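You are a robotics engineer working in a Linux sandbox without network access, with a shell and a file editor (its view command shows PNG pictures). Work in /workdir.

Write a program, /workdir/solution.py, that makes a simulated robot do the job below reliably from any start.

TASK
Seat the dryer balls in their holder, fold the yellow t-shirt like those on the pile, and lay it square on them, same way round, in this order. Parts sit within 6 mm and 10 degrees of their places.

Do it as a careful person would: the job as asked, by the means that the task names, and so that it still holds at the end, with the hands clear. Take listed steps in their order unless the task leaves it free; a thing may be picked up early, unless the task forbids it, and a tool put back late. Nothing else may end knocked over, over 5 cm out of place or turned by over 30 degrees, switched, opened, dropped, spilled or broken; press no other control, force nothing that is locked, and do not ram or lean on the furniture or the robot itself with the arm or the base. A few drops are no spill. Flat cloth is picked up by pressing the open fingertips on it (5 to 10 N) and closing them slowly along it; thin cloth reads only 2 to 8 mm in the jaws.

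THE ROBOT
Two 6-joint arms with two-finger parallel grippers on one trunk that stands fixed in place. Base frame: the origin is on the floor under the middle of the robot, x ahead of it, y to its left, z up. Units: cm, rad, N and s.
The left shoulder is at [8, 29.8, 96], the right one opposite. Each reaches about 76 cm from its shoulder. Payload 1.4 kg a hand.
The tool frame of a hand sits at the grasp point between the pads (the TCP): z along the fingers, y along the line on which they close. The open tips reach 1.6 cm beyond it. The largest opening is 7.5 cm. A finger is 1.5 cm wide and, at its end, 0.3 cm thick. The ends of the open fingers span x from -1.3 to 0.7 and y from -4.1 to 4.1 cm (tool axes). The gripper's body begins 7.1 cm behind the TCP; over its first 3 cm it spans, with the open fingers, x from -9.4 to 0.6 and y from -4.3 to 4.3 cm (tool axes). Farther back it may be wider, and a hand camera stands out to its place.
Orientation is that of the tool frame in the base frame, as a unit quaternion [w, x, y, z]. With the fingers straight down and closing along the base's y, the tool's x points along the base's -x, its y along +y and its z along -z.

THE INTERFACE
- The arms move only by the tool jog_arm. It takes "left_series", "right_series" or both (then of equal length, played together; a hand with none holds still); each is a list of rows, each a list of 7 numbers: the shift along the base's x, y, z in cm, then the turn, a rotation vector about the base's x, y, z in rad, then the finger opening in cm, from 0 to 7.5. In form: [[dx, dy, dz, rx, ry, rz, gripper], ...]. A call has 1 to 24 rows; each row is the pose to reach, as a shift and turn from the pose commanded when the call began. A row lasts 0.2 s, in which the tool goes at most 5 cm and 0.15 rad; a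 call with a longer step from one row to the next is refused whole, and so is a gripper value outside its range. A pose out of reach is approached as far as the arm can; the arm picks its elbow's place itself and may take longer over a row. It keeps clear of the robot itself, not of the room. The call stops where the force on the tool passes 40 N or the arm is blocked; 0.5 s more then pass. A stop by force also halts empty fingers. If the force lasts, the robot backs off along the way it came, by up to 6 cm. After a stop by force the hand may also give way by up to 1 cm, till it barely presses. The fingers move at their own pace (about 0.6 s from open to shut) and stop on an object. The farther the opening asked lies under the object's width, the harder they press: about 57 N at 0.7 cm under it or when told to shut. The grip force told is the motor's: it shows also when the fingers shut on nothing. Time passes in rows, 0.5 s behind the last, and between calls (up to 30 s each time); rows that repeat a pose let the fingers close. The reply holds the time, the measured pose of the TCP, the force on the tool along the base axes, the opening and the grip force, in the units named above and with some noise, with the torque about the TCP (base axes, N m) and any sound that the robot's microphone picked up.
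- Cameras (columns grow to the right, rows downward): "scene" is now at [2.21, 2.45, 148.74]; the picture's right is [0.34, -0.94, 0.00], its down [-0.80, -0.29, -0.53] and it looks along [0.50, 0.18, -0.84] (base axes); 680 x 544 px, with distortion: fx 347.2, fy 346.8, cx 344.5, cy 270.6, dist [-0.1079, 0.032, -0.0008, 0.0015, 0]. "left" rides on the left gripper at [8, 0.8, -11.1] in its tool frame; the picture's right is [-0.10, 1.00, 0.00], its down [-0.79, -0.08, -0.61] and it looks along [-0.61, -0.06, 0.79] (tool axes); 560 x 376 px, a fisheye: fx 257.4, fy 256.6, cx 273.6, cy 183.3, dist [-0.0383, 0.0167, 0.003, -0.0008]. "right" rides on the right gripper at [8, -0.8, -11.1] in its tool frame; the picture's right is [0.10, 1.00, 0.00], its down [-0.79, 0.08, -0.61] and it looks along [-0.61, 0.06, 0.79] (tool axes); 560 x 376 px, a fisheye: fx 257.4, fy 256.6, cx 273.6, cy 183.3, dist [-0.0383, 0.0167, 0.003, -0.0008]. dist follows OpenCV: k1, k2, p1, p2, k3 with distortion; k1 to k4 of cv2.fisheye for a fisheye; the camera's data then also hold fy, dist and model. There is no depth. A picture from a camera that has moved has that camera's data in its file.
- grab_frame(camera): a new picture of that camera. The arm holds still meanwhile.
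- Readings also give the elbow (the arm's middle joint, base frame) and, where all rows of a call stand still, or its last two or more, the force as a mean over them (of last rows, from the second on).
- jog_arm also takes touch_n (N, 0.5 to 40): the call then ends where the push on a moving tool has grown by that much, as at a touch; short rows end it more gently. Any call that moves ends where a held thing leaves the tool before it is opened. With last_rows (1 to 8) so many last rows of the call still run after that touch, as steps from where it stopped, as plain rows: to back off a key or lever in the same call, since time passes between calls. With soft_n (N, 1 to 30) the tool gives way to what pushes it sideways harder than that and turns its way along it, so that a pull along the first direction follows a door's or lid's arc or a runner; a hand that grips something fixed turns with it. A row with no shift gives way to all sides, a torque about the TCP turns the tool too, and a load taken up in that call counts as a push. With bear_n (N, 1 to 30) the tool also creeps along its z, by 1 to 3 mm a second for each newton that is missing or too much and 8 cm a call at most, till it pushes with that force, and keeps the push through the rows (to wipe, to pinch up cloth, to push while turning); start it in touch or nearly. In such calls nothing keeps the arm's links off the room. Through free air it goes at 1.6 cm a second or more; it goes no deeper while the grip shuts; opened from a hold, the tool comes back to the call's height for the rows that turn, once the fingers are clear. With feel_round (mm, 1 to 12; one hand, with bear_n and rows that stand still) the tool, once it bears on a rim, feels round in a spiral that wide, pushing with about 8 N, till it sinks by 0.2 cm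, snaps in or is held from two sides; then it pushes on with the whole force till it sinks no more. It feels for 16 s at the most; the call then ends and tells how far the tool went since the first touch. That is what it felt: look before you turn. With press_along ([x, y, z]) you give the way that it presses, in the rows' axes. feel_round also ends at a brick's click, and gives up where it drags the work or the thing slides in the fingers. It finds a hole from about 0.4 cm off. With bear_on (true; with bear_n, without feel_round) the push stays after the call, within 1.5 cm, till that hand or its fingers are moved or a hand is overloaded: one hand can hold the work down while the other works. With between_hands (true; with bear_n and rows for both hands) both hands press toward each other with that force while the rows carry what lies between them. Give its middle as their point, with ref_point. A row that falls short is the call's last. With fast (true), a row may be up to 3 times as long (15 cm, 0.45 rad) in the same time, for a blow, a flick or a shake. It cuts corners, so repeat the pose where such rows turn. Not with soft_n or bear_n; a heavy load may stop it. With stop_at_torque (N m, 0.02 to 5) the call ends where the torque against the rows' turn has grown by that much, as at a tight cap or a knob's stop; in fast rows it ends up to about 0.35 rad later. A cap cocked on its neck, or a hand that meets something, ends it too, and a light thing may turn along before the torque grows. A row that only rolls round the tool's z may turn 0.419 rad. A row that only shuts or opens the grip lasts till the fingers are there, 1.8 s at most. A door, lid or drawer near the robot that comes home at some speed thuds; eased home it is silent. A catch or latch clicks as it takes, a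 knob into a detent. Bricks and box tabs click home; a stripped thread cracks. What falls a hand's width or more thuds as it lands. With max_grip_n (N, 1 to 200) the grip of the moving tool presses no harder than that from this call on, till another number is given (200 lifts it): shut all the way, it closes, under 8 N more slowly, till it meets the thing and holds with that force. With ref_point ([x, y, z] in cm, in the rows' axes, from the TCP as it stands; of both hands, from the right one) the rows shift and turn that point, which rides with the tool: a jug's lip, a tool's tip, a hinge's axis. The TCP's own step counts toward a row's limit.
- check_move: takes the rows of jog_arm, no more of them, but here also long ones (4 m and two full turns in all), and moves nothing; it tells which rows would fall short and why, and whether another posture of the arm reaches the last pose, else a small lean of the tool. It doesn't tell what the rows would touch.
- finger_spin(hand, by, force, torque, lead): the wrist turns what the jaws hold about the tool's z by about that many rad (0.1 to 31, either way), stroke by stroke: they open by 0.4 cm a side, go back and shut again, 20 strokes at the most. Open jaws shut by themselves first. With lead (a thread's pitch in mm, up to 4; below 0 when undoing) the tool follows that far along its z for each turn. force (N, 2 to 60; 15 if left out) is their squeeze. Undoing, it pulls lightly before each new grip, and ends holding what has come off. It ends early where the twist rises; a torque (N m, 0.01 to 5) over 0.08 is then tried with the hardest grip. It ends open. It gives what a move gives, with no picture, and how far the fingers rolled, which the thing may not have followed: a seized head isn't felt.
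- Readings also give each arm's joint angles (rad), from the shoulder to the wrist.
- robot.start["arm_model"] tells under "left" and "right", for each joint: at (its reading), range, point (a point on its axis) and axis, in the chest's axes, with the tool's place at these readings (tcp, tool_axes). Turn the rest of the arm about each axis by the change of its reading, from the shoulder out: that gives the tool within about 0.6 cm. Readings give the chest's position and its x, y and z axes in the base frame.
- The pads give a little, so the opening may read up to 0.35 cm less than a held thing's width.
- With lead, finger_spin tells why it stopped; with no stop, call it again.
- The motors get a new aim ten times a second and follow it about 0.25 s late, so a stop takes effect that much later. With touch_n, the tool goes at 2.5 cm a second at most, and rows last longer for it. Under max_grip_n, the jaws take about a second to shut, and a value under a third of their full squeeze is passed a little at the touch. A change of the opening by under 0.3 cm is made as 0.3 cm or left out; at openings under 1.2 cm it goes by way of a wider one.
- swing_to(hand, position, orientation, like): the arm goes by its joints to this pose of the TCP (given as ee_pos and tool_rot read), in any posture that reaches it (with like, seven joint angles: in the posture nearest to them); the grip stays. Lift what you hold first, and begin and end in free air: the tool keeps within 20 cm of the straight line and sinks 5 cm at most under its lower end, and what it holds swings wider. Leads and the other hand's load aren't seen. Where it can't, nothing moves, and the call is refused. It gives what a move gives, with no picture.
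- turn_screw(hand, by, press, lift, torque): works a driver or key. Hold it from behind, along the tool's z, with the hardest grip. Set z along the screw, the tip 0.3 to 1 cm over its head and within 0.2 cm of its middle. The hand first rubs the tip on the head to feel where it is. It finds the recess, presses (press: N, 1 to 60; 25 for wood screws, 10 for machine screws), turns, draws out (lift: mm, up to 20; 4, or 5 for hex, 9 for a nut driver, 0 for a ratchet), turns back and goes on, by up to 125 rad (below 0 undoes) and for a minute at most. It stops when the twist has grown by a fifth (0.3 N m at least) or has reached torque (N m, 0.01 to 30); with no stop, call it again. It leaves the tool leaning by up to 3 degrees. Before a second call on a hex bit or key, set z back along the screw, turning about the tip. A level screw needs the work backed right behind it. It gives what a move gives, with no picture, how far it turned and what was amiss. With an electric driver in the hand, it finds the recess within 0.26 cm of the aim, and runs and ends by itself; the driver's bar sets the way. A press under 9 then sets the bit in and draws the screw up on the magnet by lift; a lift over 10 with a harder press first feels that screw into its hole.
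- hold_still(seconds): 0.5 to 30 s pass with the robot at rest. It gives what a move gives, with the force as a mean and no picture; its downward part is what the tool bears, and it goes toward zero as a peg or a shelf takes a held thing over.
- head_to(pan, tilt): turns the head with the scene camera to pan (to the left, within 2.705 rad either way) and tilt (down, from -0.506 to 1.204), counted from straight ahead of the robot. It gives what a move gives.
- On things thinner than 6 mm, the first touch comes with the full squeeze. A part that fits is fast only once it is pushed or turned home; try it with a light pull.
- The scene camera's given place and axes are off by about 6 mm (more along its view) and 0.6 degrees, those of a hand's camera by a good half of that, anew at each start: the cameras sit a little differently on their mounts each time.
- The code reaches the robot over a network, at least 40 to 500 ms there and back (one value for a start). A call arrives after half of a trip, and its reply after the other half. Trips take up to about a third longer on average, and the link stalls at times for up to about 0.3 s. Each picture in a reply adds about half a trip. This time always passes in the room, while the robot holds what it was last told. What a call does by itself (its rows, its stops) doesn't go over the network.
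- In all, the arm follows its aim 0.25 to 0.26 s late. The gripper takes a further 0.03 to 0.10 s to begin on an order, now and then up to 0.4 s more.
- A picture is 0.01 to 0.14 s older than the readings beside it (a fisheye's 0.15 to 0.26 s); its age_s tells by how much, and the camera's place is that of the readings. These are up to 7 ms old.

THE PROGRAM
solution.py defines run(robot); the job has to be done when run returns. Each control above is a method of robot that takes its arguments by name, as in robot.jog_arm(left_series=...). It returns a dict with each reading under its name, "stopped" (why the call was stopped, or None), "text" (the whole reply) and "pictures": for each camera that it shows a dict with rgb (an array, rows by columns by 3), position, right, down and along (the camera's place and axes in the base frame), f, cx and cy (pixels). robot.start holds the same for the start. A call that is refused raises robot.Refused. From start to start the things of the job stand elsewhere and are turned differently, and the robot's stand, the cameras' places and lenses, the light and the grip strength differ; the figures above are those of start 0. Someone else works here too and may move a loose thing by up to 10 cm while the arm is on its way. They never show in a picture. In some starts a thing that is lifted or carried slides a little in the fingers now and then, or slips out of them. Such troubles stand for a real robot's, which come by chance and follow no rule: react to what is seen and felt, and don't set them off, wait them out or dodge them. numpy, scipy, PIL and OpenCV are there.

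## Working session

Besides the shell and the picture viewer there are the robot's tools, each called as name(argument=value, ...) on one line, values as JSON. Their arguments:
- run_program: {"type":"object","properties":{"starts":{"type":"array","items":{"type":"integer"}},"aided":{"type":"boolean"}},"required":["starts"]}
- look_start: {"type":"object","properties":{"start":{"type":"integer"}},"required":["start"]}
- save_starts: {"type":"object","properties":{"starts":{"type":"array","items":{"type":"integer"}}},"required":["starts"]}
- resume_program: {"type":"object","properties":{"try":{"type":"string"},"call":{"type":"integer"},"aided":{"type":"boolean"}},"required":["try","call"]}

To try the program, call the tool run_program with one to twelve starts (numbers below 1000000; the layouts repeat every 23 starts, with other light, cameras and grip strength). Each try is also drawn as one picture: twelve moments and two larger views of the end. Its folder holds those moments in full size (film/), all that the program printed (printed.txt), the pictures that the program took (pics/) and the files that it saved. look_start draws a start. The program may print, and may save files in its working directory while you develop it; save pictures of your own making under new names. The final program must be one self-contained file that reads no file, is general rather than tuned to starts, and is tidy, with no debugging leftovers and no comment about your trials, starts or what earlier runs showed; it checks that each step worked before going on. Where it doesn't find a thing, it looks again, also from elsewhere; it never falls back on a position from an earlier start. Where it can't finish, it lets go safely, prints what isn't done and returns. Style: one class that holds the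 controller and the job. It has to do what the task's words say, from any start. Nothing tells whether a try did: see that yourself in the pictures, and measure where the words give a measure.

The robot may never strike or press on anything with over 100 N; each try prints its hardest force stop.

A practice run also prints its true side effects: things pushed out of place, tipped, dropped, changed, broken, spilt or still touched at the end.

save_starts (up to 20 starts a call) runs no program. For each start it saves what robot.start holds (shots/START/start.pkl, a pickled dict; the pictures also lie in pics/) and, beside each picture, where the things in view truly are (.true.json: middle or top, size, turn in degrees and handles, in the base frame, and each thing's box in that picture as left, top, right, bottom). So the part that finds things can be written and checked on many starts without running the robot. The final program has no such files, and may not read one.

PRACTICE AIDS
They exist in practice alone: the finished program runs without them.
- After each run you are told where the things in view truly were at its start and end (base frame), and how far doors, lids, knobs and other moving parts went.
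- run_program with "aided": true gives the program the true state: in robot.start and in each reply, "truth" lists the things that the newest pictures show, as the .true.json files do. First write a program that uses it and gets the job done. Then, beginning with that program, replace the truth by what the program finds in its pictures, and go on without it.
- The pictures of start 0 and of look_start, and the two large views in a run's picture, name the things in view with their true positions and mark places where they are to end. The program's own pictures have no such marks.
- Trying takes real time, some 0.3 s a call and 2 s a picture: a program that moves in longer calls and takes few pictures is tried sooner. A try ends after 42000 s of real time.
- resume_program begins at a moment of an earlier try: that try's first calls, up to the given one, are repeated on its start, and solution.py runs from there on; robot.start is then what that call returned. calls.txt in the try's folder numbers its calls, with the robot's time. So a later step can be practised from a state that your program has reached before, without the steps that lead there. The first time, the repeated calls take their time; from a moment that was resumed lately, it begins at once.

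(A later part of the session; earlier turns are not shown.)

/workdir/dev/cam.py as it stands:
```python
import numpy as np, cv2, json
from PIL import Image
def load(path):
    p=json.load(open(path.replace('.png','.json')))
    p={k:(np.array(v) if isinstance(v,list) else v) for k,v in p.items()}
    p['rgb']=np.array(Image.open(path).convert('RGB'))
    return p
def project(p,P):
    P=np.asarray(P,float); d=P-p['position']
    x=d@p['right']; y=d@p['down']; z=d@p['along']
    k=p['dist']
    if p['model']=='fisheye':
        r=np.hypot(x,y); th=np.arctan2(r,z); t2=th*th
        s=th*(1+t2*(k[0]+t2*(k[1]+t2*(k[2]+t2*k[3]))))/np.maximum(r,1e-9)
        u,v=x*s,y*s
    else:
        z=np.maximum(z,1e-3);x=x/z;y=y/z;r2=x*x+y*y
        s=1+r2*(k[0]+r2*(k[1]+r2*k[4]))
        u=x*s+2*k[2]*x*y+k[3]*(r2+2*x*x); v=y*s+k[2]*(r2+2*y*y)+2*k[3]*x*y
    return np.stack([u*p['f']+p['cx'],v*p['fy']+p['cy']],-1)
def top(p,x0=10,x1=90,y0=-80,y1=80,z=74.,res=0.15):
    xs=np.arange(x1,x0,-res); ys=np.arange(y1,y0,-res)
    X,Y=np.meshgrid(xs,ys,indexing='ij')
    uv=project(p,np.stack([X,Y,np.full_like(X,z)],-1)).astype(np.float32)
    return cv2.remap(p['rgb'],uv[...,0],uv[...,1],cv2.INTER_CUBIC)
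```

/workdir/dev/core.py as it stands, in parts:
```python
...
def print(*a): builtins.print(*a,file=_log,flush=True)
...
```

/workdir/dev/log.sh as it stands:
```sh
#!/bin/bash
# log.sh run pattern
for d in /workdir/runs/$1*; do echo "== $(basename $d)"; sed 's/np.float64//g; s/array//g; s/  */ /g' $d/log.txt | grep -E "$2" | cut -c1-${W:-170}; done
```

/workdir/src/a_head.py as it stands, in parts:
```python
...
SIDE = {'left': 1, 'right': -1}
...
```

```bash
cd /workdir && S=300 C=4 python3 dev/packs.py 042 && cp /tmp/a.png /tmp/p42.png && S=300 C=4 python3 dev/packs.py 043 && cp /tmp/a.png /tmp/p43.png; diff src_v5/d_job.py src/d_job.py | head -220
```

```text
229c229
<         """Each hand's way over the fold line. The sleeve's begins in the air, where that hand waits."""
---
>         """Each hand's way most of the way over the fold line. The sleeve's begins in the air."""
234,235c234,235
<                 end = FOLD_LINE - 0.5 - (b - FOLD_LINE)
<                 route = [(a, b, 0)] + [(a - 0.3, *point) for point in arc(b, end, 0.8, (35, 80, 130)) + [(end, 1.5)]]
---
>                 end = min(2 * FOLD_LINE + 2 - b, b - 4)
>                 route = [(a, b, 0)] + [(a - 0.3, *point) for point in arc(b, end, 1.0, (35, 80, 130)) + [(end, 1.6)]]
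237c237
<                 wait, end = min(12, b - 3), FOLD_LINE + 0.5 - 0.65 * (b - FOLD_LINE)
---
>                 wait, end = min(12, b - 3), min(4.5, b - 5)
244,245c244,266
<     def fold_side(self, frame, side, hands):
<         """Folds one side in. The hand from across turns the sleeve out of the other arm's way first."""
---
>     def draw_fold_in(self, frame, side, poses, lines):
>         """Watches a side's fold, and draws each hand on until the fold lies on that hand's line."""
>         inward, stations = at(placed((0, SIDE[side]), 0, frame.yaw), 0), np.arange(6, 33, 2)
>         for limit in (4, 2.5):
>             a, b = self.yellow_in(frame)
>             edges = vec(*((-SIDE[side] * b[abs(a - station) < 1]).max(initial=0) for station in stations))
>             seen = edges > max(np.percentile(edges, 75) - 2.5, 4)
>             note('  fold edge', edges, [self.tip(h) for h in poses])  #DBG
>             if seen.sum() < 6:
>                 return
>             fold = np.polyfit(stations[seen], edges[seen], 1)
>             more = {hand: np.clip(2 * (np.polyval(fold, 4 if hand == side else 28) - 0.2 - line), -1, limit)
>                     for hand, line in lines.items() if hand in poses}
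>             note('  more', more, lines)  #DBG
>             if max(more.values()) < 0.8:
>                 return
>             poses = {hand: [(path[-1][0] + more[hand] * inward, path[-1][1])] for hand, path in poses.items()}
>             if not self.draw(poses, 0, None, 1.5):
>                 return
>         a, b = self.yellow_in(frame); note('  fold edge', vec(*((-SIDE[side] * b[abs(a - k) < 1]).max(initial=0) for k in stations)))  #DBG
> 
>     def fold_side(self, frame, side, lines):
>         """Folds one side in to the hands' lines. The sleeve is first turned out of the other arm's way."""
247c268
<         spots = {hand: spot for hand, spot in self.fold_spots(frame, side).items() if hand in hands}
---
>         spots = {hand: spot for hand, spot in self.fold_spots(frame, side).items() if hand in lines}
253c274
<         if across in hands:
---
>         if across in lines:
260d280
<             self.look(); note('  waiting', [t['own_corners'] for t in self.things if 'yellow' in t['name']])  #DBG
262c282
<         if side in hands and self.holds_cloth(poses):
---
>         if side in lines and self.holds_cloth(poses):
264,266c284,285
<         if self.holds_cloth(hands):
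<             self.draw(poses, 0, None, 2.5)
<             a, b = self.yellow_in(frame); note('  fold edge', [round(float((-SIDE[side] * b[abs(a - k) < 1]).max(initial=0)), 1) for k in (2, 6, 9, 12, 15, 18, 22, 26, 29, 31, 33)])  #DBG
---
>         if self.holds_cloth(lines) and self.draw(poses, 0, None, 2.5):
>             self.draw_fold_in(frame, side, poses, lines)
268c287,288
<             self.release(poses, inward)
---
>             if START % 2: return self.release(poses, inward)  #DBG
>             self.release(poses, 2.5 * inward, brush=True)
292c312,314
<             hands = HANDS
---
>             parts = {side: (1, 7), OTHER[side]: (24, 32)}
>             first = {hand: self.side_edge(frame, OTHER[side], *part) if k else FOLD_LINE for hand, part in parts.items()}
>             lines = {hand: FOLD_LINE + np.clip(0.7 * (FOLD_LINE - edge), -1.2, 1.2) for hand, edge in first.items()}
294c316
<                 self.fold_side(frame, side, hands)
---
>                 self.fold_side(frame, side, lines)
296,299c318,321
<                 note('  edges', [round(float(self.side_edge(frame, side, k - 1, k + 1)), 1) for k in (2, 6, 9, 12, 15, 18, 22, 26, 29, 31, 33)], [round(float(self.side_edge(frame, OTHER[side], k - 1, k + 1)), 1) for k in (2, 9, 18, 31)])  #DBG
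<                 hands = [hand for hand, part in ((side, (1, 6)), (OTHER[side], (22, 33)))
<                          if self.side_edge(frame, side, *part) > FOLD_LINE + 3.3]
<                 if not hands:
---
>                 note('  edges', vec(*(self.side_edge(frame, side, k - 1, k + 1) for k in range(2, 33, 2))), vec(*(self.side_edge(frame, OTHER[side], k - 1, k + 1) for k in (2, 9, 18, 28))))  #DBG
>                 excess = {hand: self.side_edge(frame, side, *parts[hand]) - line for hand, line in lines.items()}
>                 lines = {hand: line for hand, line in lines.items() if excess[hand] > 2.4}
>                 if not lines:
301,302c323
<                 if _: raise RuntimeError('side')  #DBG
<             else:
---
>             if max(excess.values()) > 4:
308c329
<         half, spots = np.clip((left + right) / 2 - 2.2, 5.2, 6.5), {}
---
>         half, spots = np.clip((left + right) / 2 - 2.0, 5.6, 6.8), {}
319c340
<         short = max(self.edge + 2.5, 24) - nearest
---
>         short = max(self.edge + 2.5, 26.5) - nearest
323c344
<             return self.slide(spots, yaws, -(short + 1.5) * toward(frame.yaw))
---
>             return self.slide(spots, yaws, -min(short + 1.5, 12) * toward(frame.yaw))
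328c349
<             end, taut = pull + frame.length - start - OVERLAP, b + 0.6 * np.sign(b)
---
>             end, taut = pull + frame.length - start, b + 0.6 * np.sign(b)
334c355
<         poses = self.grasp(routes, {hand: frame.yaw - 180 - 75 * SIDE[hand] for hand in HANDS}, None, 3.2, 15)
---
>         poses = self.grasp(routes, {hand: frame.yaw - 180 - 75 * SIDE[hand] for hand in HANDS}, None, 3.2, 15, 6)
342c363
<             offset = np.clip((hem - pull, corners.mean()), -3, 3)
---
>             offset = np.clip((hem - pull, corners.mean() - 0.5), -3, 3)
345c366
<         return self.release(HANDS, (2, 0))
---
>         return self.release(HANDS, (4, 0), brush=True)
354c375,376
<             if self.packet_frame(0).length < 26:
---
>             self.packet_frame(0)  #DBG
>             if np.ptp(self.shirt.points[:, 0]) < 28:
365a388,389
>         lift = 18
>         lift = (15.5, 18, 20)[START % 3]  #DBG
367,368c391,392
<             spot, first, goal + 11 * back, first + turn,
<             lambda p: (distance('right', p) < 73) & (p[:, 0] < self.edge + TABLE_DEPTH - 7))
---
>             spot, first, goal + 0.6 * (lift - 4) * back, first + turn,
>             lambda p: (distance('right', p) < 69) & (p[:, 0] < self.edge + TABLE_DEPTH - 7))
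370,374c394,400
<         route = [at(spot, TABLE), *level(points, TABLE + np.interp(gone, [0, 6, 14], [4.5, 9, 12]))]
<         route += [at(goal + k * back, PILE_TOP + z) for k, z in ((7.5, 7.5), (4.5, 5.5), (1.5, 2.8), (1.1, 1.6))]
<         turns = [about_z(angle - first) for angle in (first, *headings)] + [about_z(turn)] * 4
<         note('DRAG', spot, goal, 'turn', turn)  #DBG
<         poses = self.grasp({'right': route}, {'right': wrap(first + 90)}, turns, width=4)
---
>         heights = np.minimum(np.interp(gone, (0, 6, 14, 20), (4.5, 9, 15, lift)),
>                              np.interp(gone[-1] - gone, (22, 32), (lift, 13)))
>         route = [at(spot, TABLE), *level(points, TABLE + heights)]
>         route += [at(goal + k * back, PILE_TOP + z) for k, z in ((4.5, 8.5), (1.5, 3.5), (0, 2))]
>         turns = [about_z(angle - first) for angle in (first, *headings)] + [about_z(turn)] * 3
>         note('DRAG', spot, goal, 'turn', turn, 'lift', lift)  #DBG
>         poses = self.grasp({'right': route}, {'right': wrap(first + 90)}, turns, width=4, roll=6)
377c403
<         for k in (-7, -4):  #DBG
---
>         for k in (-6, -3):  #DBG
379,381c405,406
<         held = self.draw(poses, 0, None, 2.5)
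<         self.look()  #DBG
<         self.release(['right'])
---
>         held = self.draw(poses, 0, None, 2.5) and self.square_on_pile(poses, back)
>         self.release(['right'], -1.5 * back, brush=True)
384,386c409,412
<     def square_on_pile(self):
<         """Slides the folded shirt under the fingertips until it lies square on the pile."""
<         for _ in range(4):
---
>     def square_on_pile(self, poses, back):
>         """Looks how the held shirt lies on the pile, and lifts, draws and lays its corner till it is square."""
>         moved = np.zeros(2)
>         for _ in range(3):
389,395c415,423
<             way, turn = self.pile.centre - packet.origin, self.pile.yaw - packet.yaw
<             note('RESULT', placed(-way, 0, -self.pile.yaw), -turn, packet.length, packet.width)  #DBG
<             if norm(way) < 0.7 and abs(turn) < 3.5:
<                 return
<             if _ == 3 or norm(way) > 10: return  #DBG
<             facing = azimuth('right', packet.origin) - turn / 2
<             self.slide({'right': packet.origin}, {'right': facing}, way, turn, PILE_TOP + 0.5, 7.5)
---
>             off, askew = packet.origin - self.pile.centre, np.radians(packet.yaw - self.pile.yaw)
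>             short, aside = off @ back, 15 * askew - 0.5 * off @ perp(back)
>             note('WATCH', placed(off, 0, -self.pile.yaw), np.degrees(askew), packet.length, packet.width, 'short', short, 'aside', aside)  #DBG
>             if short < 0.6 and abs(aside) < 0.8:
>                 break
>             moved += np.clip(aside, -3, 3) * perp(back) - np.clip(short, -1, 3.5) * back
>             if not self.draw(poses, -3, None, 2, moved):
>                 return False
>         return True
403c431,433
<         self.square_on_pile()
---
>         self.look_at_shirt(PILE_TOP + 1.2)
>         packet = self.packet_frame(self.pile.yaw)
>         note('RESULT', placed(packet.origin - self.pile.centre, 0, -self.pile.yaw), packet.yaw - self.pile.yaw, packet.length, packet.width)  #DBG
```

View /tmp/p42.png

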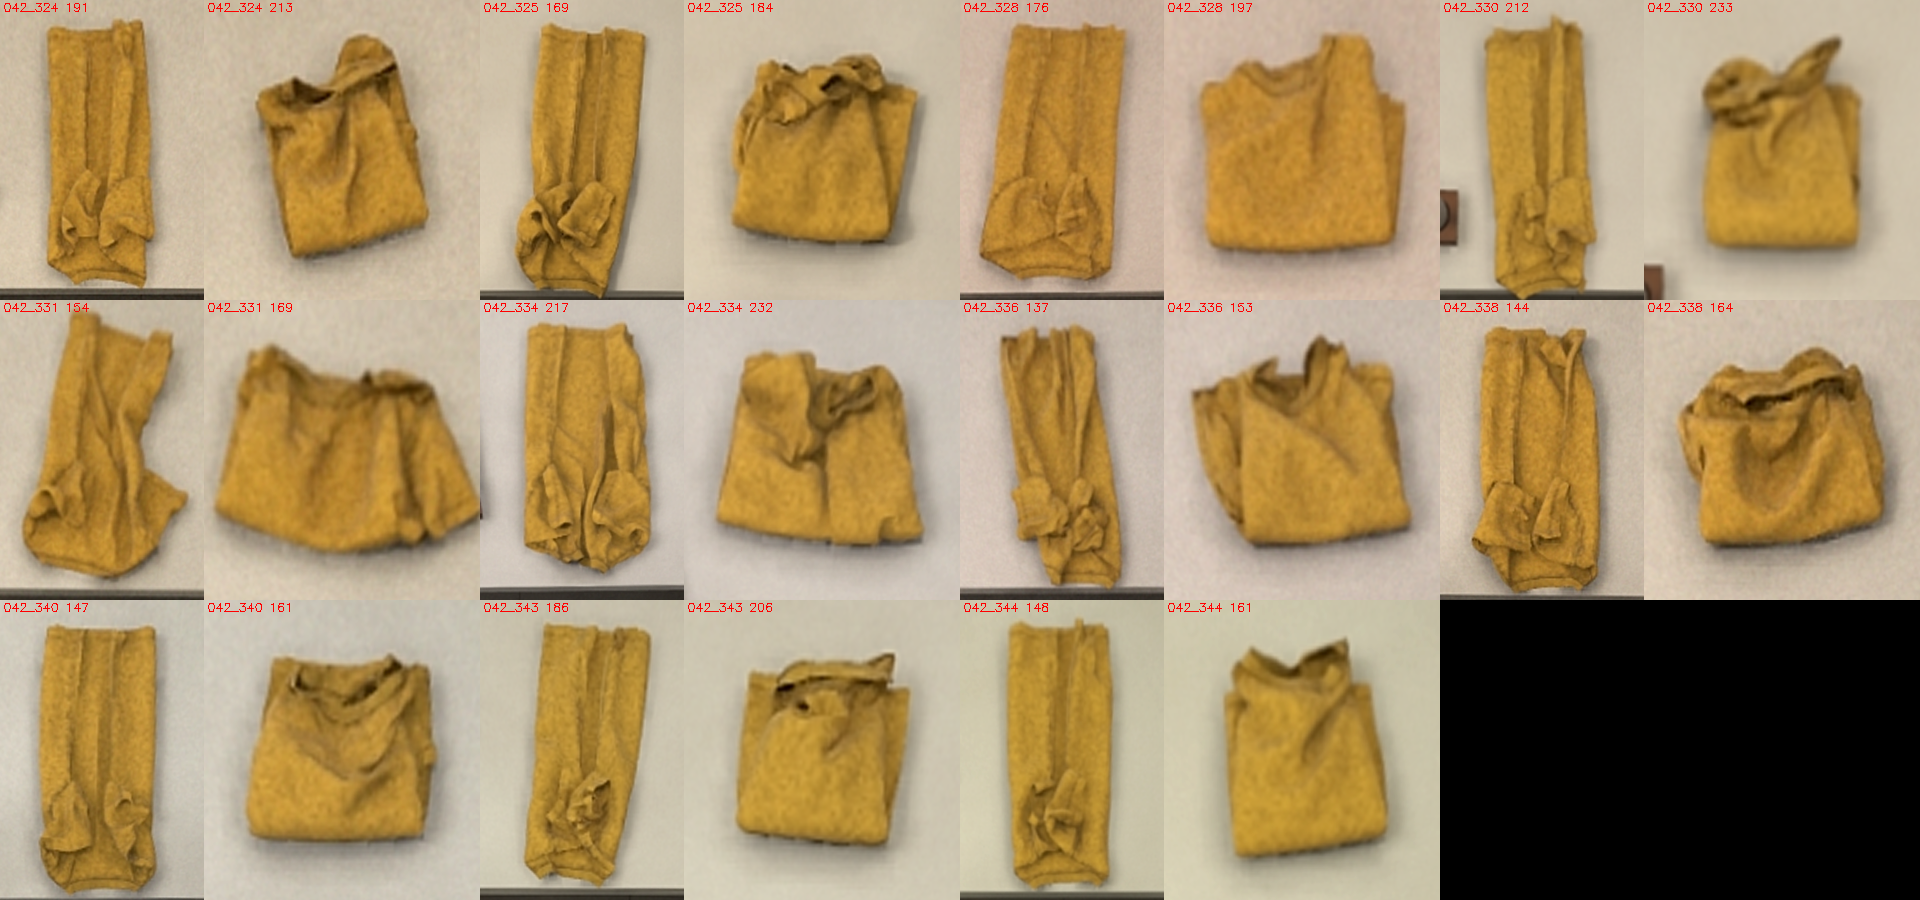

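View /tmp/p43.png

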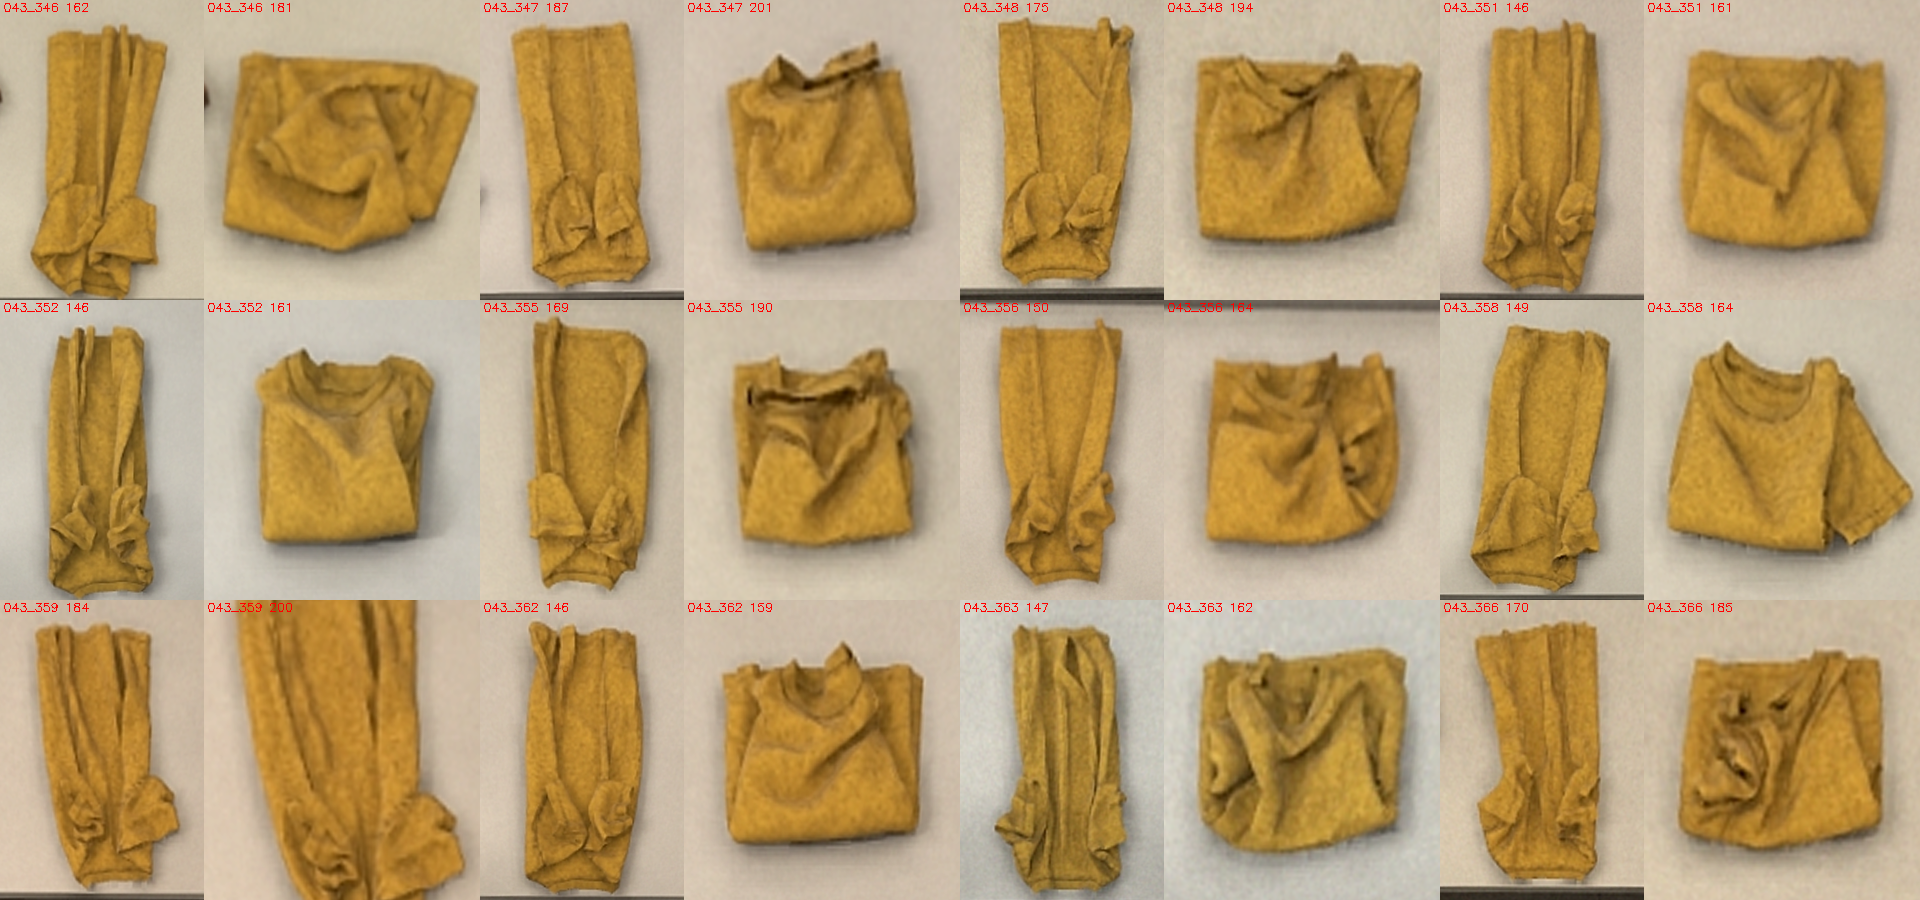

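```bash
cd /workdir && cat dev/half.py && python3 dev/half.py 043 && W=220 dev/log.sh 043 'HALF|  hem |closed' | grep -A4 HALF | cut -c1-150 | head -120
```

```text
"""half.py run... : raw scene crops of the half fold: strip, lifted, before release, after"""
import sys,glob,os,re
sys.path.insert(0,'/workdir/dev')
from cam import *
S=int(os.environ.get('S',240)); cols=int(os.environ.get('C',2)); ims=[]
for d in [d for r in sys.argv[1:] for d in sorted(glob.glob(f'/workdir/runs/{r}*'))]:
    log=open(d+'/log.txt').read()
    if 'HALF' not in log: continue
    i=log.rindex('HALF')
    if 'packet' not in log[i:]: continue
    t0=float(re.findall(r'LOOK (\S+)',log[:i])[-1]); t1=float(re.findall(r'LOOK (\S+)',log[i:])[0])
    x0,y0,w0=map(float,re.findall(r'axis \[\s*(\S+)\s+(\S+)\s*\] (\S+)',log[:i])[-1])
    x1,y1,w1=map(float,re.findall(r'packet \[\s*(\S+)\s+(\S+)\s*\] (\S+)',log[i:])[0])
    ts=[float(l.split()[1]) for l in open(d+'/calls.txt') if 'grab_frame' in l]
    ps=sorted(p for p in glob.glob(d+'/pics/*.png') if not os.path.basename(p).startswith('000')); ts=ts[len(ts)-len(ps):]
    ts,ps=zip(*[(u,p) for u,p in zip(ts,ps) if 'scene' in p]); row=[]
    kk=[min(range(len(ts)),key=lambda k:abs(ts[k]-t-0.3)+(9 if ts[k]<t-0.06 else 0)) for t in (t0,t1)]
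    for k,x,y,D in ((kk[0],x0-30,y0-30*np.sin(np.radians(w0-180)),26),(kk[1]-2,x0-26,y0,44),(kk[1]-1,x1+2,y1,30),(kk[1],x1+2,y1,30)):
        im=top(load(ps[k]),x0=x-D/2,x1=x+D/2,y0=y-D/2,y1=y+D/2,res=D/S,z=75)[:S,:S]
        im=np.clip(im*(205/np.percentile(im,90)),0,255).astype(np.uint8).copy()
        cv2.putText(im,os.path.basename(d).replace('start','')+' '+os.path.basename(ps[k])[:3],(3,11),0,0.4,(255,0,0),1); row.append(im)
    ims.append(np.hstack(row))
while len(ims)%cols: ims.append(ims[0]*0)
Image.fromarray(np.vstack([np.hstack(ims[i:i+cols]) for i in range(0,len(ims),cols)])).save('/tmp/a.png')
HALF left 39.18 pull 7.32 34.78 -7.11
HALF right 39.18 pull 7.32 34.48 6.49
 closed left 306.6 [32.9 1.5 74.6] [-0.3, 1.1, 5.6] 0.0
 closed right 306.6 [33.2 -9.5 75.3] [-0.7, -0.7, 10.1] 0.31
 closed left 316.2 [33.2 0.5 74.8] [-1.1, 1.0, 9.1] 0.29
 closed right 341.8 [43.7 -8.9 75. ] [0.4, -0.5, 4.2] 0.86
--
HALF left 37.15 pull 12.32 34.45 -6.63
HALF right 37.15 pull 12.32 35.05 6.11
 closed left 323.5 [36.3 1.3 74.9] [-1.2, 1.2, 8.0] 0.19
 closed right 323.5 [37.2 -9.2 73.9] [-0.1, -0.4, 4.2] 0.38
 closed right 347.6 [ 45.9 -11.2 74.3] [-1.2, -1.1, 5.4] 0.24
== 043_start348
--
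HALF left 37.32 pull 10.73 34.82 -6.35
HALF right 37.32 pull 10.73 34.62 5.8
 closed left 316.7 [35.3 5.5 75. ] [-2.3, 1.2, 6.5] 0.0
 closed right 316.7 [33.4 -5.9 74.4] [-4.2, -1.9, 12.1] 0.41
 closed left 324.9 [35.1 5.6 74.8] [-5.7, 6.3, 12.6] 0.46
 closed right 350.0 [47. -8.1 74.8] [2.0, 1.1, 3.3] 0.52
--
HALF left 38.06 pull 6.19 34.46 -6.76
HALF right 38.06 pull 6.19 34.66 4.68
 closed left 236.4 [31.3 2.3 74.8] [-2.6, 4.1, 8.4] 0.2
 closed right 236.4 [31.4 -6.4 74.9] [2.1, -4.4, 3.2] 0.21
 closed right 257.8 [ 44.6 -11. 74.7] [-0.3, 0.5, 6.3] 0.6
== 043_start352
--
HALF left 38.89 pull 7.02 36.39 -6.68
HALF right 38.89 pull 7.02 37.09 4.52
 closed left 269.6 [29.4 3.8 75. ] [-1.0, 1.0, 5.6] 0.23
 closed right 269.6 [29.5 -5.1 74.3] [-0.9, -1.2, 6.1] 0.2
 closed right 295.8 [42.5 -4.8 74.7] [-0.5, 0.4, 3.4] 0.51
== 043_start355
--
HALF left 38.43 pull 7.51 36.33 -4.12
HALF right 38.43 pull 7.51 35.33 7.94
 closed left 258.5 [28.5 10.4 74.5] [-6.7, 6.5, 19.5] 0.0
 closed right 258.5 [31.7 -1.1 74.3] [-1.3, -5.2, 6.6] 0.49
HALF left 37.67 pull 6.71 33.77 -4.86
HALF right 37.67 pull 6.71 33.87 6.95
 closed left 284.5 [32.6 11.3 74.5] [-0.7, 0.9, 5.4] 0.0
 closed right 284.5 [33.3 0.5 74.4] [-1.3, -1.5, 6.4] 0.38
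 closed left 292.2 [32.9 8.7 74.9] [0.2, 1.6, 8.3] 0.23
 closed right 313.5 [46.9 -3.4 74.5] [0.0, -0.1, 5.5] 0.42
--
HALF left 37.03 pull 4.5 32.43 -7.12
HALF right 37.03 pull 4.5 34.93 4.08
 closed left 249.2 [29.9 3.5 74.7] [-4.5, 4.3, 16.3] 0.22
 closed right 249.2 [27.4 -6.8 74.6] [-5.5, -4.7, 14.9] 0.3
 closed right 275.9 [48.4 -9. 74.5] [0.2, -0.1, 4.1] 0.55
== 043_start358
--
HALF left 37.62 pull 6.89 35.02 -5.99
HALF right 37.62 pull 6.89 35.82 7.61
 closed left 231.3 [32.5 7.4 74.9] [-0.6, 1.1, 8.0] 0.39
 closed right 231.3 [27.9 -5. 74.2] [-6.6, -5.0, 17.2] 0.14
 closed right 257.0 [46.8 -9.9 74.2] [-0.4, -1.1, 4.6] 0.3
== 043_start359
--
HALF left 37.98 pull 10.07 35.18 -5.35
HALF right 37.98 pull 10.07 34.48 6.69
 closed left 247.8 [32.6 4.7 75. ] [-6.1, 4.8, 15.4] 0.0
 closed right 247.8 [35.1 -6.8 74.6] [1.4, 0.2, 3.9] 0.0
 closed left 256.2 [32.9 4.1 74.9] [-11.9, 4.5, 26.3] 1.66
 closed right 256.2 [35.6 -6.7 74.5] [0.4, -2.0, 6.5] 0.0
HALF left 37.3 pull 11.3 33.0 -5.07
HALF right 37.3 pull 11.3 32.6 7.79
 closed left 291.3 [35. 3.3 74.8] [-4.0, 1.6, 9.8] 0.0
 closed right 291.3 [37.6 -7.5 74.6] [-3.8, -3.1, 12.4] 0.0
 closed left 299.8 [35.3 3.4 74.9] [-5.8, 3.2, 15.6] 0.11
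 closed right 299.8 [37.7 -7.8 74.6] [-7.9, -3.8, 19.3] 0.0
HALF left 37.17 pull 11.35 33.07 -5.16
HALF right 37.17 pull 11.35 32.47 7.73
 closed left 317.4 [36.2 2.7 75. ] [-1.9, 0.9, 6.7] 0.0
 closed right 317.4 [37.4 -7.5 74.7] [-3.6, -2.2, 11.3] 0.0
 closed left 325.8 [35.1 3.2 74.9] [-5.7, 3.6, 14.2] 0.4
 closed right 325.8 [37.7 -8.1 74.6] [-9.6, -5.0, 21.3] 0.0
--
HALF left 38.16 pull 6.94 35.76 -6.38
HALF right 38.16 pull 6.94 33.86 4.84
 closed left 301.2 [28.1 6.8 74.9] [-4.7, 4.4, 18.4] 0.73
 closed right 301.2 [33. -3.7 74.6] [0.1, 0.2, 3.6] 0.2
 closed right 330.4 [44.3 -7.4 74.5] [-0.8, -0.2, 5.7] 0.61
== 043_start363
--
HALF left 38.19 pull 4.64 34.59 -6.0
HALF right 38.19 pull 4.64 35.59 6.6
 closed left 234.2 [25.1 0.1 74.9] [-4.3, 2.4, 11.5] 0.19
 closed right 234.2 [26.3 -9.1 75.4] [-2.2, -0.8, 7.9] 0.22
 closed right 255.7 [ 43.6 -13.4 74.9] [-1.3, 0.2, 6.2] 0.78
== 043_start366
--
HALF left 36.77 pull 10.21 32.37 -7.1
HALF right 36.77 pull 10.21 34.97 4.94
 closed left 290.9 [36.5 2.4 75. ] [-1.0, 1.2, 7.1] 0.23
 closed right 290.9 [34.1 -7.9 74.3] [-6.1, -3.6, 14.0] 0.23
 closed right 313.4 [46.7 -9.5 74.7] [-1.2, 0.0, 4.1] 0.67
```

View /tmp/a.png

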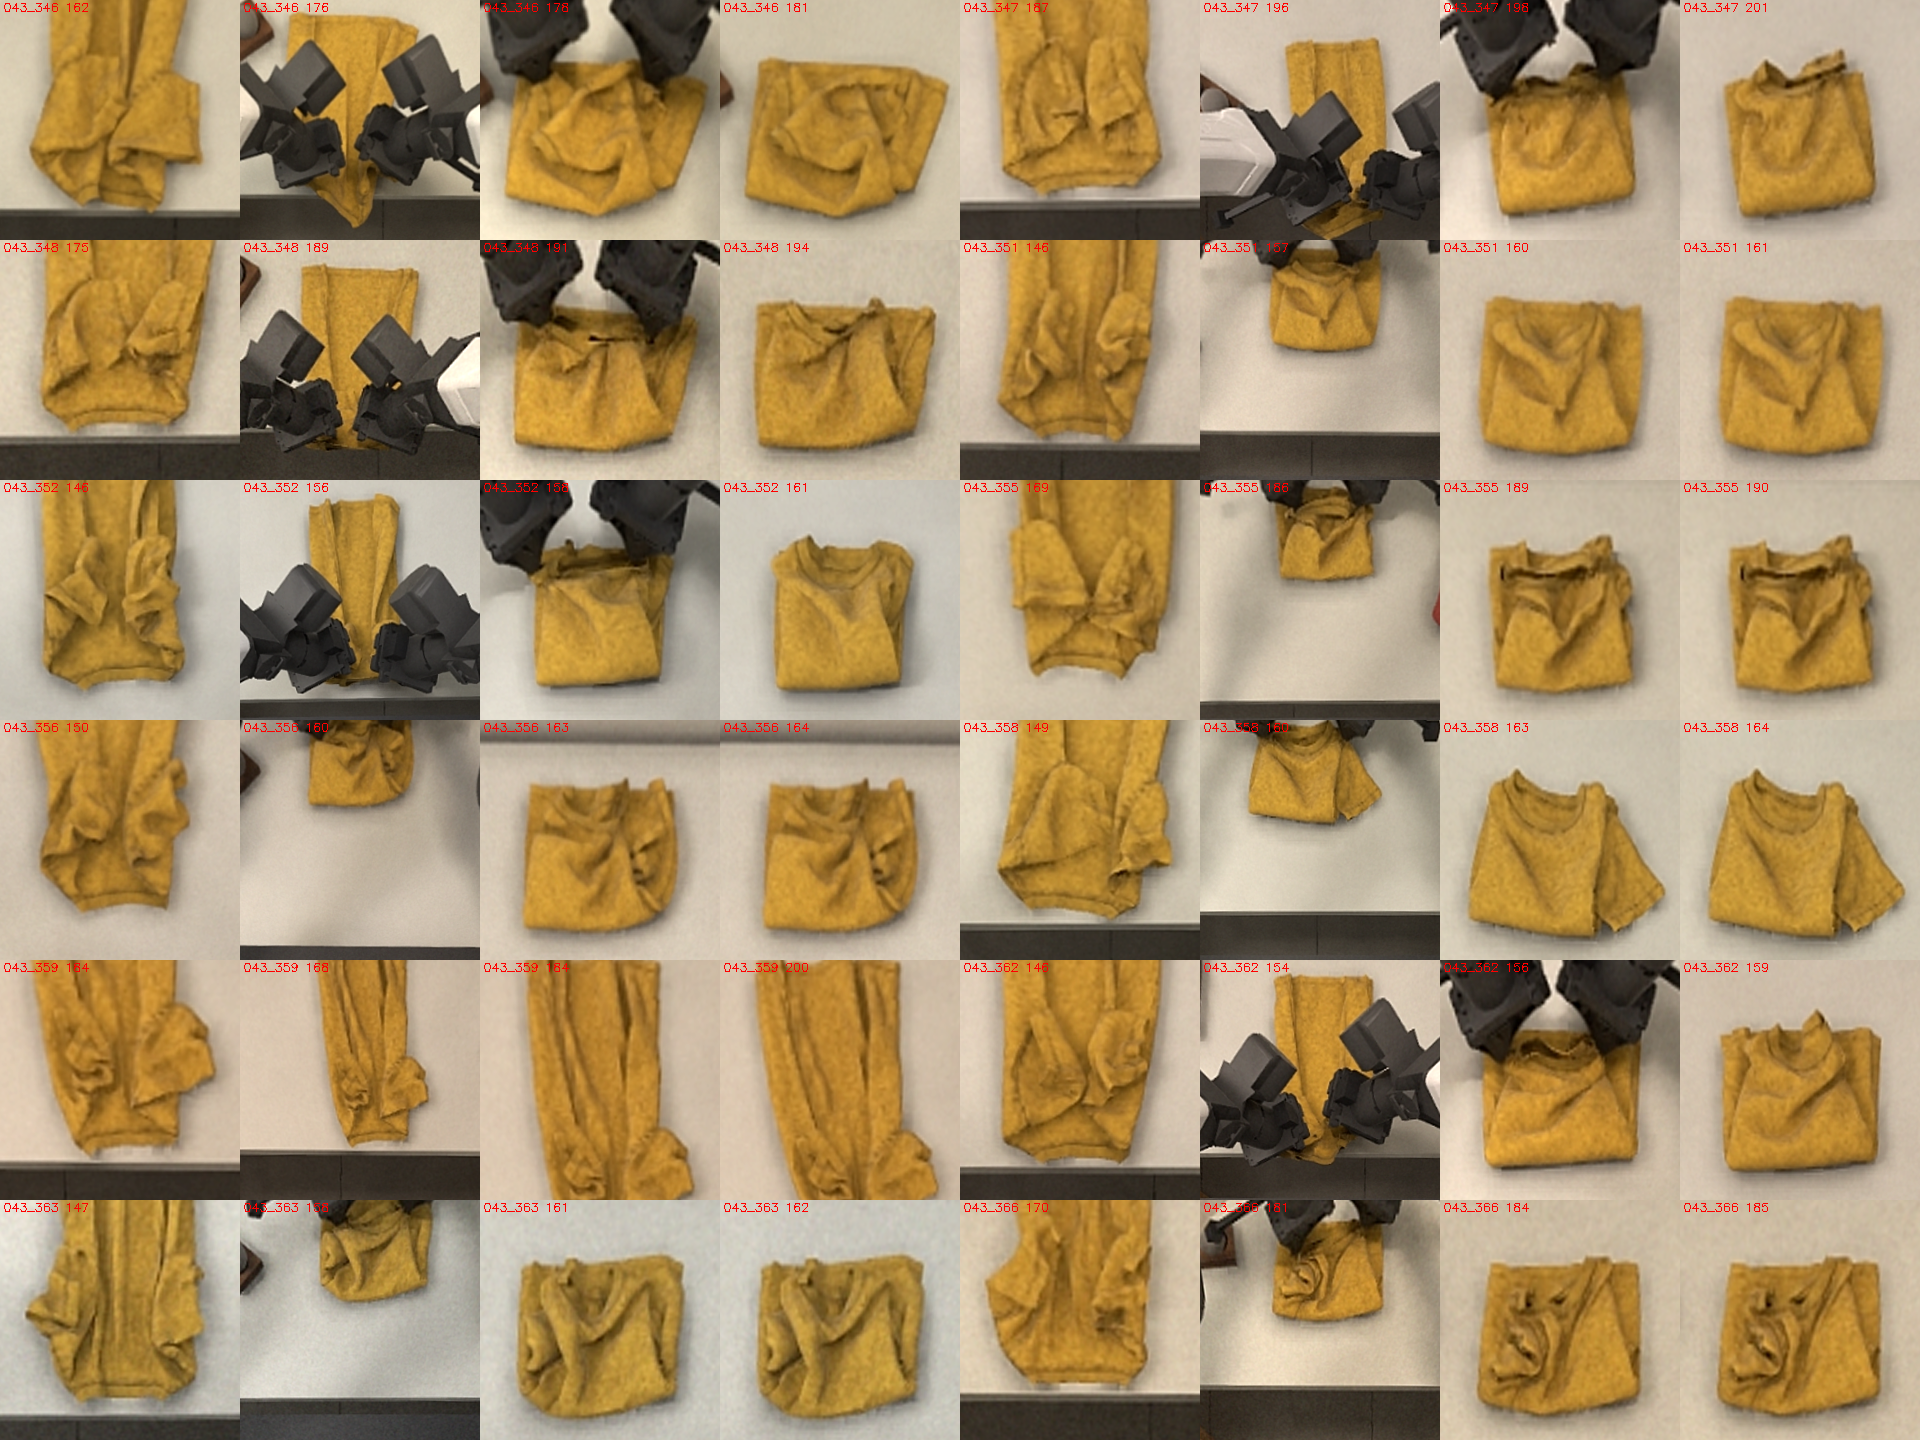

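```bash
cd /workdir && cat > dev/zerr.py <<'E'
import sys,glob,re,numpy as np
R=[]
for d in [d for r in sys.argv[1:] for d in sorted(glob.glob(f'/workdir/runs/{r}*'))]:
    st=None
    for l in open(d+'/log.txt'):
        m=re.match(r'(LAY|SIDE|HALF|DRAG)',l)
        if m: st=m.group(1)
        m=re.match(r'\s+touch (\w+) \[\s*(\S+)\s+(\S+)\s+(\S+)\s*\] target \[\s*(\S+)\s+(\S+)\s+(\S+)\s*\] goal \[\s*(\S+)\s+(\S+)\s*\]',l)
        if m:
            h=m.group(1); v=list(map(float,m.groups()[1:])); r=np.hypot(v[0]-6,v[1]-(30 if h=='left' else -30))
            R.append((d[-3:],h,st,r,v[2]))
for st in ('LAY','SIDE','HALF','DRAG'):
  for lo in range(24,66,6):
    z=[x[4] for x in R if x[2]==st and lo<=x[3]<lo+6]
    if z: print(st,lo,len(z),np.round(np.percentile(z,[10,50,90]),2))
# per start/hand residual
import collections
X=np.array([[1,x[3]] for x in R if x[2] in('SIDE','LAY')]); y=np.array([x[4] for x in R if x[2] in('SIDE','LAY')])
c=np.linalg.lstsq(X,y,rcond=None)[0]; print(c,np.std(y-X@c))
g=collections.defaultdict(list)
for x in R:
    if x[2] in('SIDE','LAY'): g[x[:2]].append(x[4]-c[0]-c[1]*x[3])
print(np.std([np.mean(v) for v in g.values()]),np.mean([np.std(v) for v in g.values()]))
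E
python3 dev/zerr.py 042 043; W=200 dev/log.sh 043_start352 'SIDE|HALF|drawn|touch|closed|more|fold edge|shift|stance' | tail -70
```

```text
LAY 24 4 [73.93 74.1  74.2 ]
LAY 30 23 [74.04 74.3  74.58]
LAY 36 36 [74.1  74.4  74.55]
LAY 42 45 [74.1 74.3 74.6]
LAY 48 26 [74.3  74.45 74.65]
LAY 54 13 [74.26 74.7  75.08]
LAY 60 4 [75.06 75.5  76.01]
SIDE 36 2 [74.32 74.4  74.48]
SIDE 42 3 [74.54 74.7  74.94]
SIDE 48 10 [74.49 74.9  75.02]
SIDE 54 36 [74.55 75.   75.65]
SIDE 60 47 [74.5 75.3 75.8]
HALF 24 6 [74.3  74.35 75.45]
HALF 30 25 [74.28 74.9  75.1 ]
HALF 36 45 [74.4 74.9 75.1]
HALF 42 6 [75.   75.1  75.15]
DRAG 36 2 [74.53 74.65 74.77]
DRAG 42 19 [74.3  74.7  75.02]
DRAG 48 1 [74.5 74.5 74.5]
[7.29625968e+01 3.45204092e-02] 0.37410328106006224
0.2146647547993176 0.30003401268482616
 touch right [31.7 -5.1 74.4] target [31.5 -5.1 73.4] goal [31.5 -6.5] [-2.1, -0.6, 7.7]
 closed left 117.5 [42.6 11.3 74.1] [0.0, 1.1, 5.9] 0.49
 closed right 117.5 [32.2 -5.7 74.3] [-1.2, -1.0, 7.2] 0.3
 drawn True 124.8 [(([27.4, 7.7, 75.1]), 0.46, [1.5, -0.1, -1.1]), (([ 27.5, -11.4, 75.1]), 0.29, [0.3, -0.1, -0.1])]
 stance [(-45, 0, 0), (45, 0, 0)] gap 13.65 cost 0.0
 shift left [-0.8 -1.5] + [-0.3 -0.3] n 43 cost 0.12
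 touch left [25.6 8.3 74.2] target [25.6 8.3 73.4] goal [25.3 8. ] [-0.1, 0.4, 8.8]
 shift right [-1.1 -1.3] + [-0.1 0.6] n 168 cost 0.16
 touch right [ 44. -18.1 74.3] target [ 44.1 -18.1 73.4] goal [ 44. -17.5] [-1.5, -1.4, 4.8]
 closed left 144.7 [25.7 8.3 74.2] [0.1, 1.3, 9.2] 0.4
 closed right 144.7 [ 43.8 -17.4 74.3] [-1.9, -0.3, 5.0] 0.29
 drawn True 150.4 [(([27.1, 16.5, 74.8]), 0.39, [1.0, -2.3, -0.3]), (([ 27.4, -19. , 74.9]), 0.29, [2.0, 2.3, -0.8])]
 stance [(-75, 0, 24), (75, 10, 22)] gap 5.91 cost 4.0
 shift left [-0.9 -1.7] + [0.5 0.5] n 209 cost 0.15
 touch left [47.9 6.9 74.3] target [47.9 6.9 73.4] goal [48.4 7.4] [-4.7, 2.3, 3.2]
 shift right [-1.2 -1. ] + [ 0. -0.2] n 197 cost 0.25
 touch right [ 46.9 -18.1 74.3] target [ 46.8 -18.2 73.7] goal [ 46.9 -18.1] [-0.3, -1.3, 3.0]
 closed left 169.7 [48.2 7.2 74.3] [-3.9, 2.0, 4.4] 0.26
 closed right 169.7 [ 46.8 -18.1 74.2] [-1.6, -0.5, 4.8] 0.32
 drawn True 177.1 [(([61.1, 11.7, 75.4]), 0.26, [-4.1, 1.9, 1.9]), (([ 60.3, -13.6, 75.1]), 0.32, [-0.3, 0.4, 0.3])]
SIDE right right 1.81 13.0 6.2 r 58.58
SIDE right left 28.31 18.98 4.5 r 57.42
 stance [(17, 28, 31), (-55, 43, 43)] gap 4.56 cost 49.85
 stance [(-59, 28, 28)] gap 99 cost 31.36
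 shift left [-0.6 -1.4] + [-0.1 -1.5] n 178 cost 0.35
 touch left [ 35.4 -21.2 75.7] target [ 35. -20.6 74.2] goal [ 35. -22.4] [-3.2, 5.1, 4.2]
 closed left 196.4 [ 35.2 -22.9 75.7] [-1.7, 0.0, 5.9] 0.32
 drawn True 198.2 [(([ 34.9, -15.7, 76.4]), 0.32, [1.9, -1.0, 0.3])]
 shift right [-1.2 -1.1] + [ 0.4 -0.1] n 139 cost 0.16
 touch right [ 61.2 -13.7 74.3] target [ 60.8 -13.9 73.4] goal [ 61.7 -13.8] [-0.4, -0.2, 3.3]
 closed right 209.7 [ 62.1 -13.3 74.3] [-2.1, -0.1, 4.5] 0.3
 drawn True 212.3 [(([35. , -8.5, 76.9]), 0.32, [-0.5, 0.1, 1.1]), (([61.8, -7.2, 75. ]), 0.3, [-3.7, -1.6, 1.2])]
 fold edge [8.1 7.9 7.9 7.6 0.8 0. 0. 0. 0. 0. 0. 8.4 7.3 7.9] [([35. , -8.5, 76.9]), ([61.8, -7.2, 75. ])]
 more {'right': (-1.0), 'left': (-1.0)} {'right': (8.6), 'left': (8.6)}
SIDE left left 1.3 12.65 6.55 r 59.64
SIDE left right 27.04 15.17 4.5 r 53.5
 stance [(-18, 28, 37), (52, 36, 36)] gap 4.42 cost 45.6
 stance [(55, 10, 10)] gap 99 cost 10.34
 shift right [-1.2 -1.1] + [0.3 0.2] n 114 cost 0.3
 touch right [35.7 12.6 74.6] target [35.8 12.5 73.7] goal [36.3 12.9] [0.7, 1.5, 2.7]
 closed right 232.3 [36.5 13.2 74.6] [-0.1, 0.6, 3.5] 0.4
 drawn True 234.3 [(([36.3, 9.8, 76.8]), 0.4, [1.6, 2.6, -0.8])]
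 shift left [-0.6 -1.4] + [-0.5 1.1] n 146 cost 0.23
 touch left [62.6 10.5 75. ] target [62.2 10.4 74.2] goal [62.4 11.3] [-4.5, 1.4, 2.3]
 closed left 244.1 [62.7 10.9 75. ] [-3.2, 0.9, 4.9] 0.29
 drawn True 246.3 [(([36.9, 2.6, 76.9]), 0.4, [0.4, 0.6, 1.0]), (([62.9, 5.6, 75.6]), 0.29, [-0.5, -0.1, 1.9])]
 fold edge [11. 10.7 10.7 10.3 10.2 10. 9.7 0. 0. 8.9 8.9 8.6 8.6 8.7] [([36.9, 2.6, 76.9]), ([62.9, 5.6, 75.6])]
 more {'left': (2.238128841661549), 'right': (-1.0)} {'left': (9.799999999999999), 'right': (9.799999999999999)}
 drawn True 248.2 [(([36.8, 3.4, 76.7]), 0.4, [1.4, -0.3, -0.8]), (([63.1, 3.5, 75.6]), 0.29, [-1.3, 1.6, 0.7])]
 fold edge [9.4 9.5 9.5 9.3 9.6 9.5 0. 0. 0. 9.1 9.1 9.2 9.2 9.1] [([36.8, 3.4, 76.7]), ([63.1, 3.5, 75.6])]
 more {'left': (-0.9523399858950299), 'right': (-1.0)} {'left': (9.799999999999999), 'right': (9.799999999999999)}
HALF left 38.89 pull 7.02 36.39 -6.68
HALF right 38.89 pull 7.02 37.09 4.52
 stance [(-73, 28, 28), (77, 28, 30)] gap 4.78 cost 62.72
 shift left [-0.6 -1.4] + [-0.4 0.6] n 155 cost 0.29
 touch left [28.6 4.6 75. ] target [28.7 4.6 74.3] goal [28.7 4.5] [-2.3, 3.0, 11.7]
 shift right no edge
 touch right [28.2 -6.1 74.2] target [28.1 -6.3 73.5] goal [28.4 -5.7] [-3.3, -3.8, 10.0]
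 closed left 269.6 [29.4 3.8 75. ] [-1.0, 1.0, 5.6] 0.23
 closed right 269.6 [29.5 -5.1 74.3] [-0.9, -1.2, 6.1] 0.2
 drawn True 271.2 [(([24. , 4.9, 80.8]), 0.23, [1.2, -2.5, -1.7]), (([23.8, -6.5, 81. ]), 0.2, [1.4, 1.0, -1.1])]
 drawn True 275.4 [(([55.2, 8.2, 76.8]), 0.23, [-2.9, 0.4, 0.9]), (([56.1, -3. , 76.6]), 0.2, [-5.1, -0.8, 0.8])]
 stance [(-48, 0, 0)] gap 99 cost 0.0
 shift right [-1. -1.] + [-0.2 -0.1] n 215 cost 0.16
 touch right [42.9 -4.8 75. ] target [42.6 -5. 73.6] goal [42.5 -5. ] [-2.7, -2.6, 4.6]
 closed right 295.8 [42.5 -4.8 74.7] [-0.5, 0.4, 3.4] 0.51
 drawn True 302.4 [(([ 55.4, -42.1, 92.1]), 0.2, [-0.2, 0.6, -0.6])]
 drawn True 305.7 [(([ 43.2, -52.9, 92.5]), 0.2, [-0.4, 0.6, -1.4])]
 drawn True 308.6 [(([ 37.5, -59. , 80.6]), 0.2, [3.1, -1.6, -0.6])]
 drawn True 311.8 [(([ 36.1, -59.5, 80.6]), 0.2, [-0.4, 0.9, 0.5])]
```

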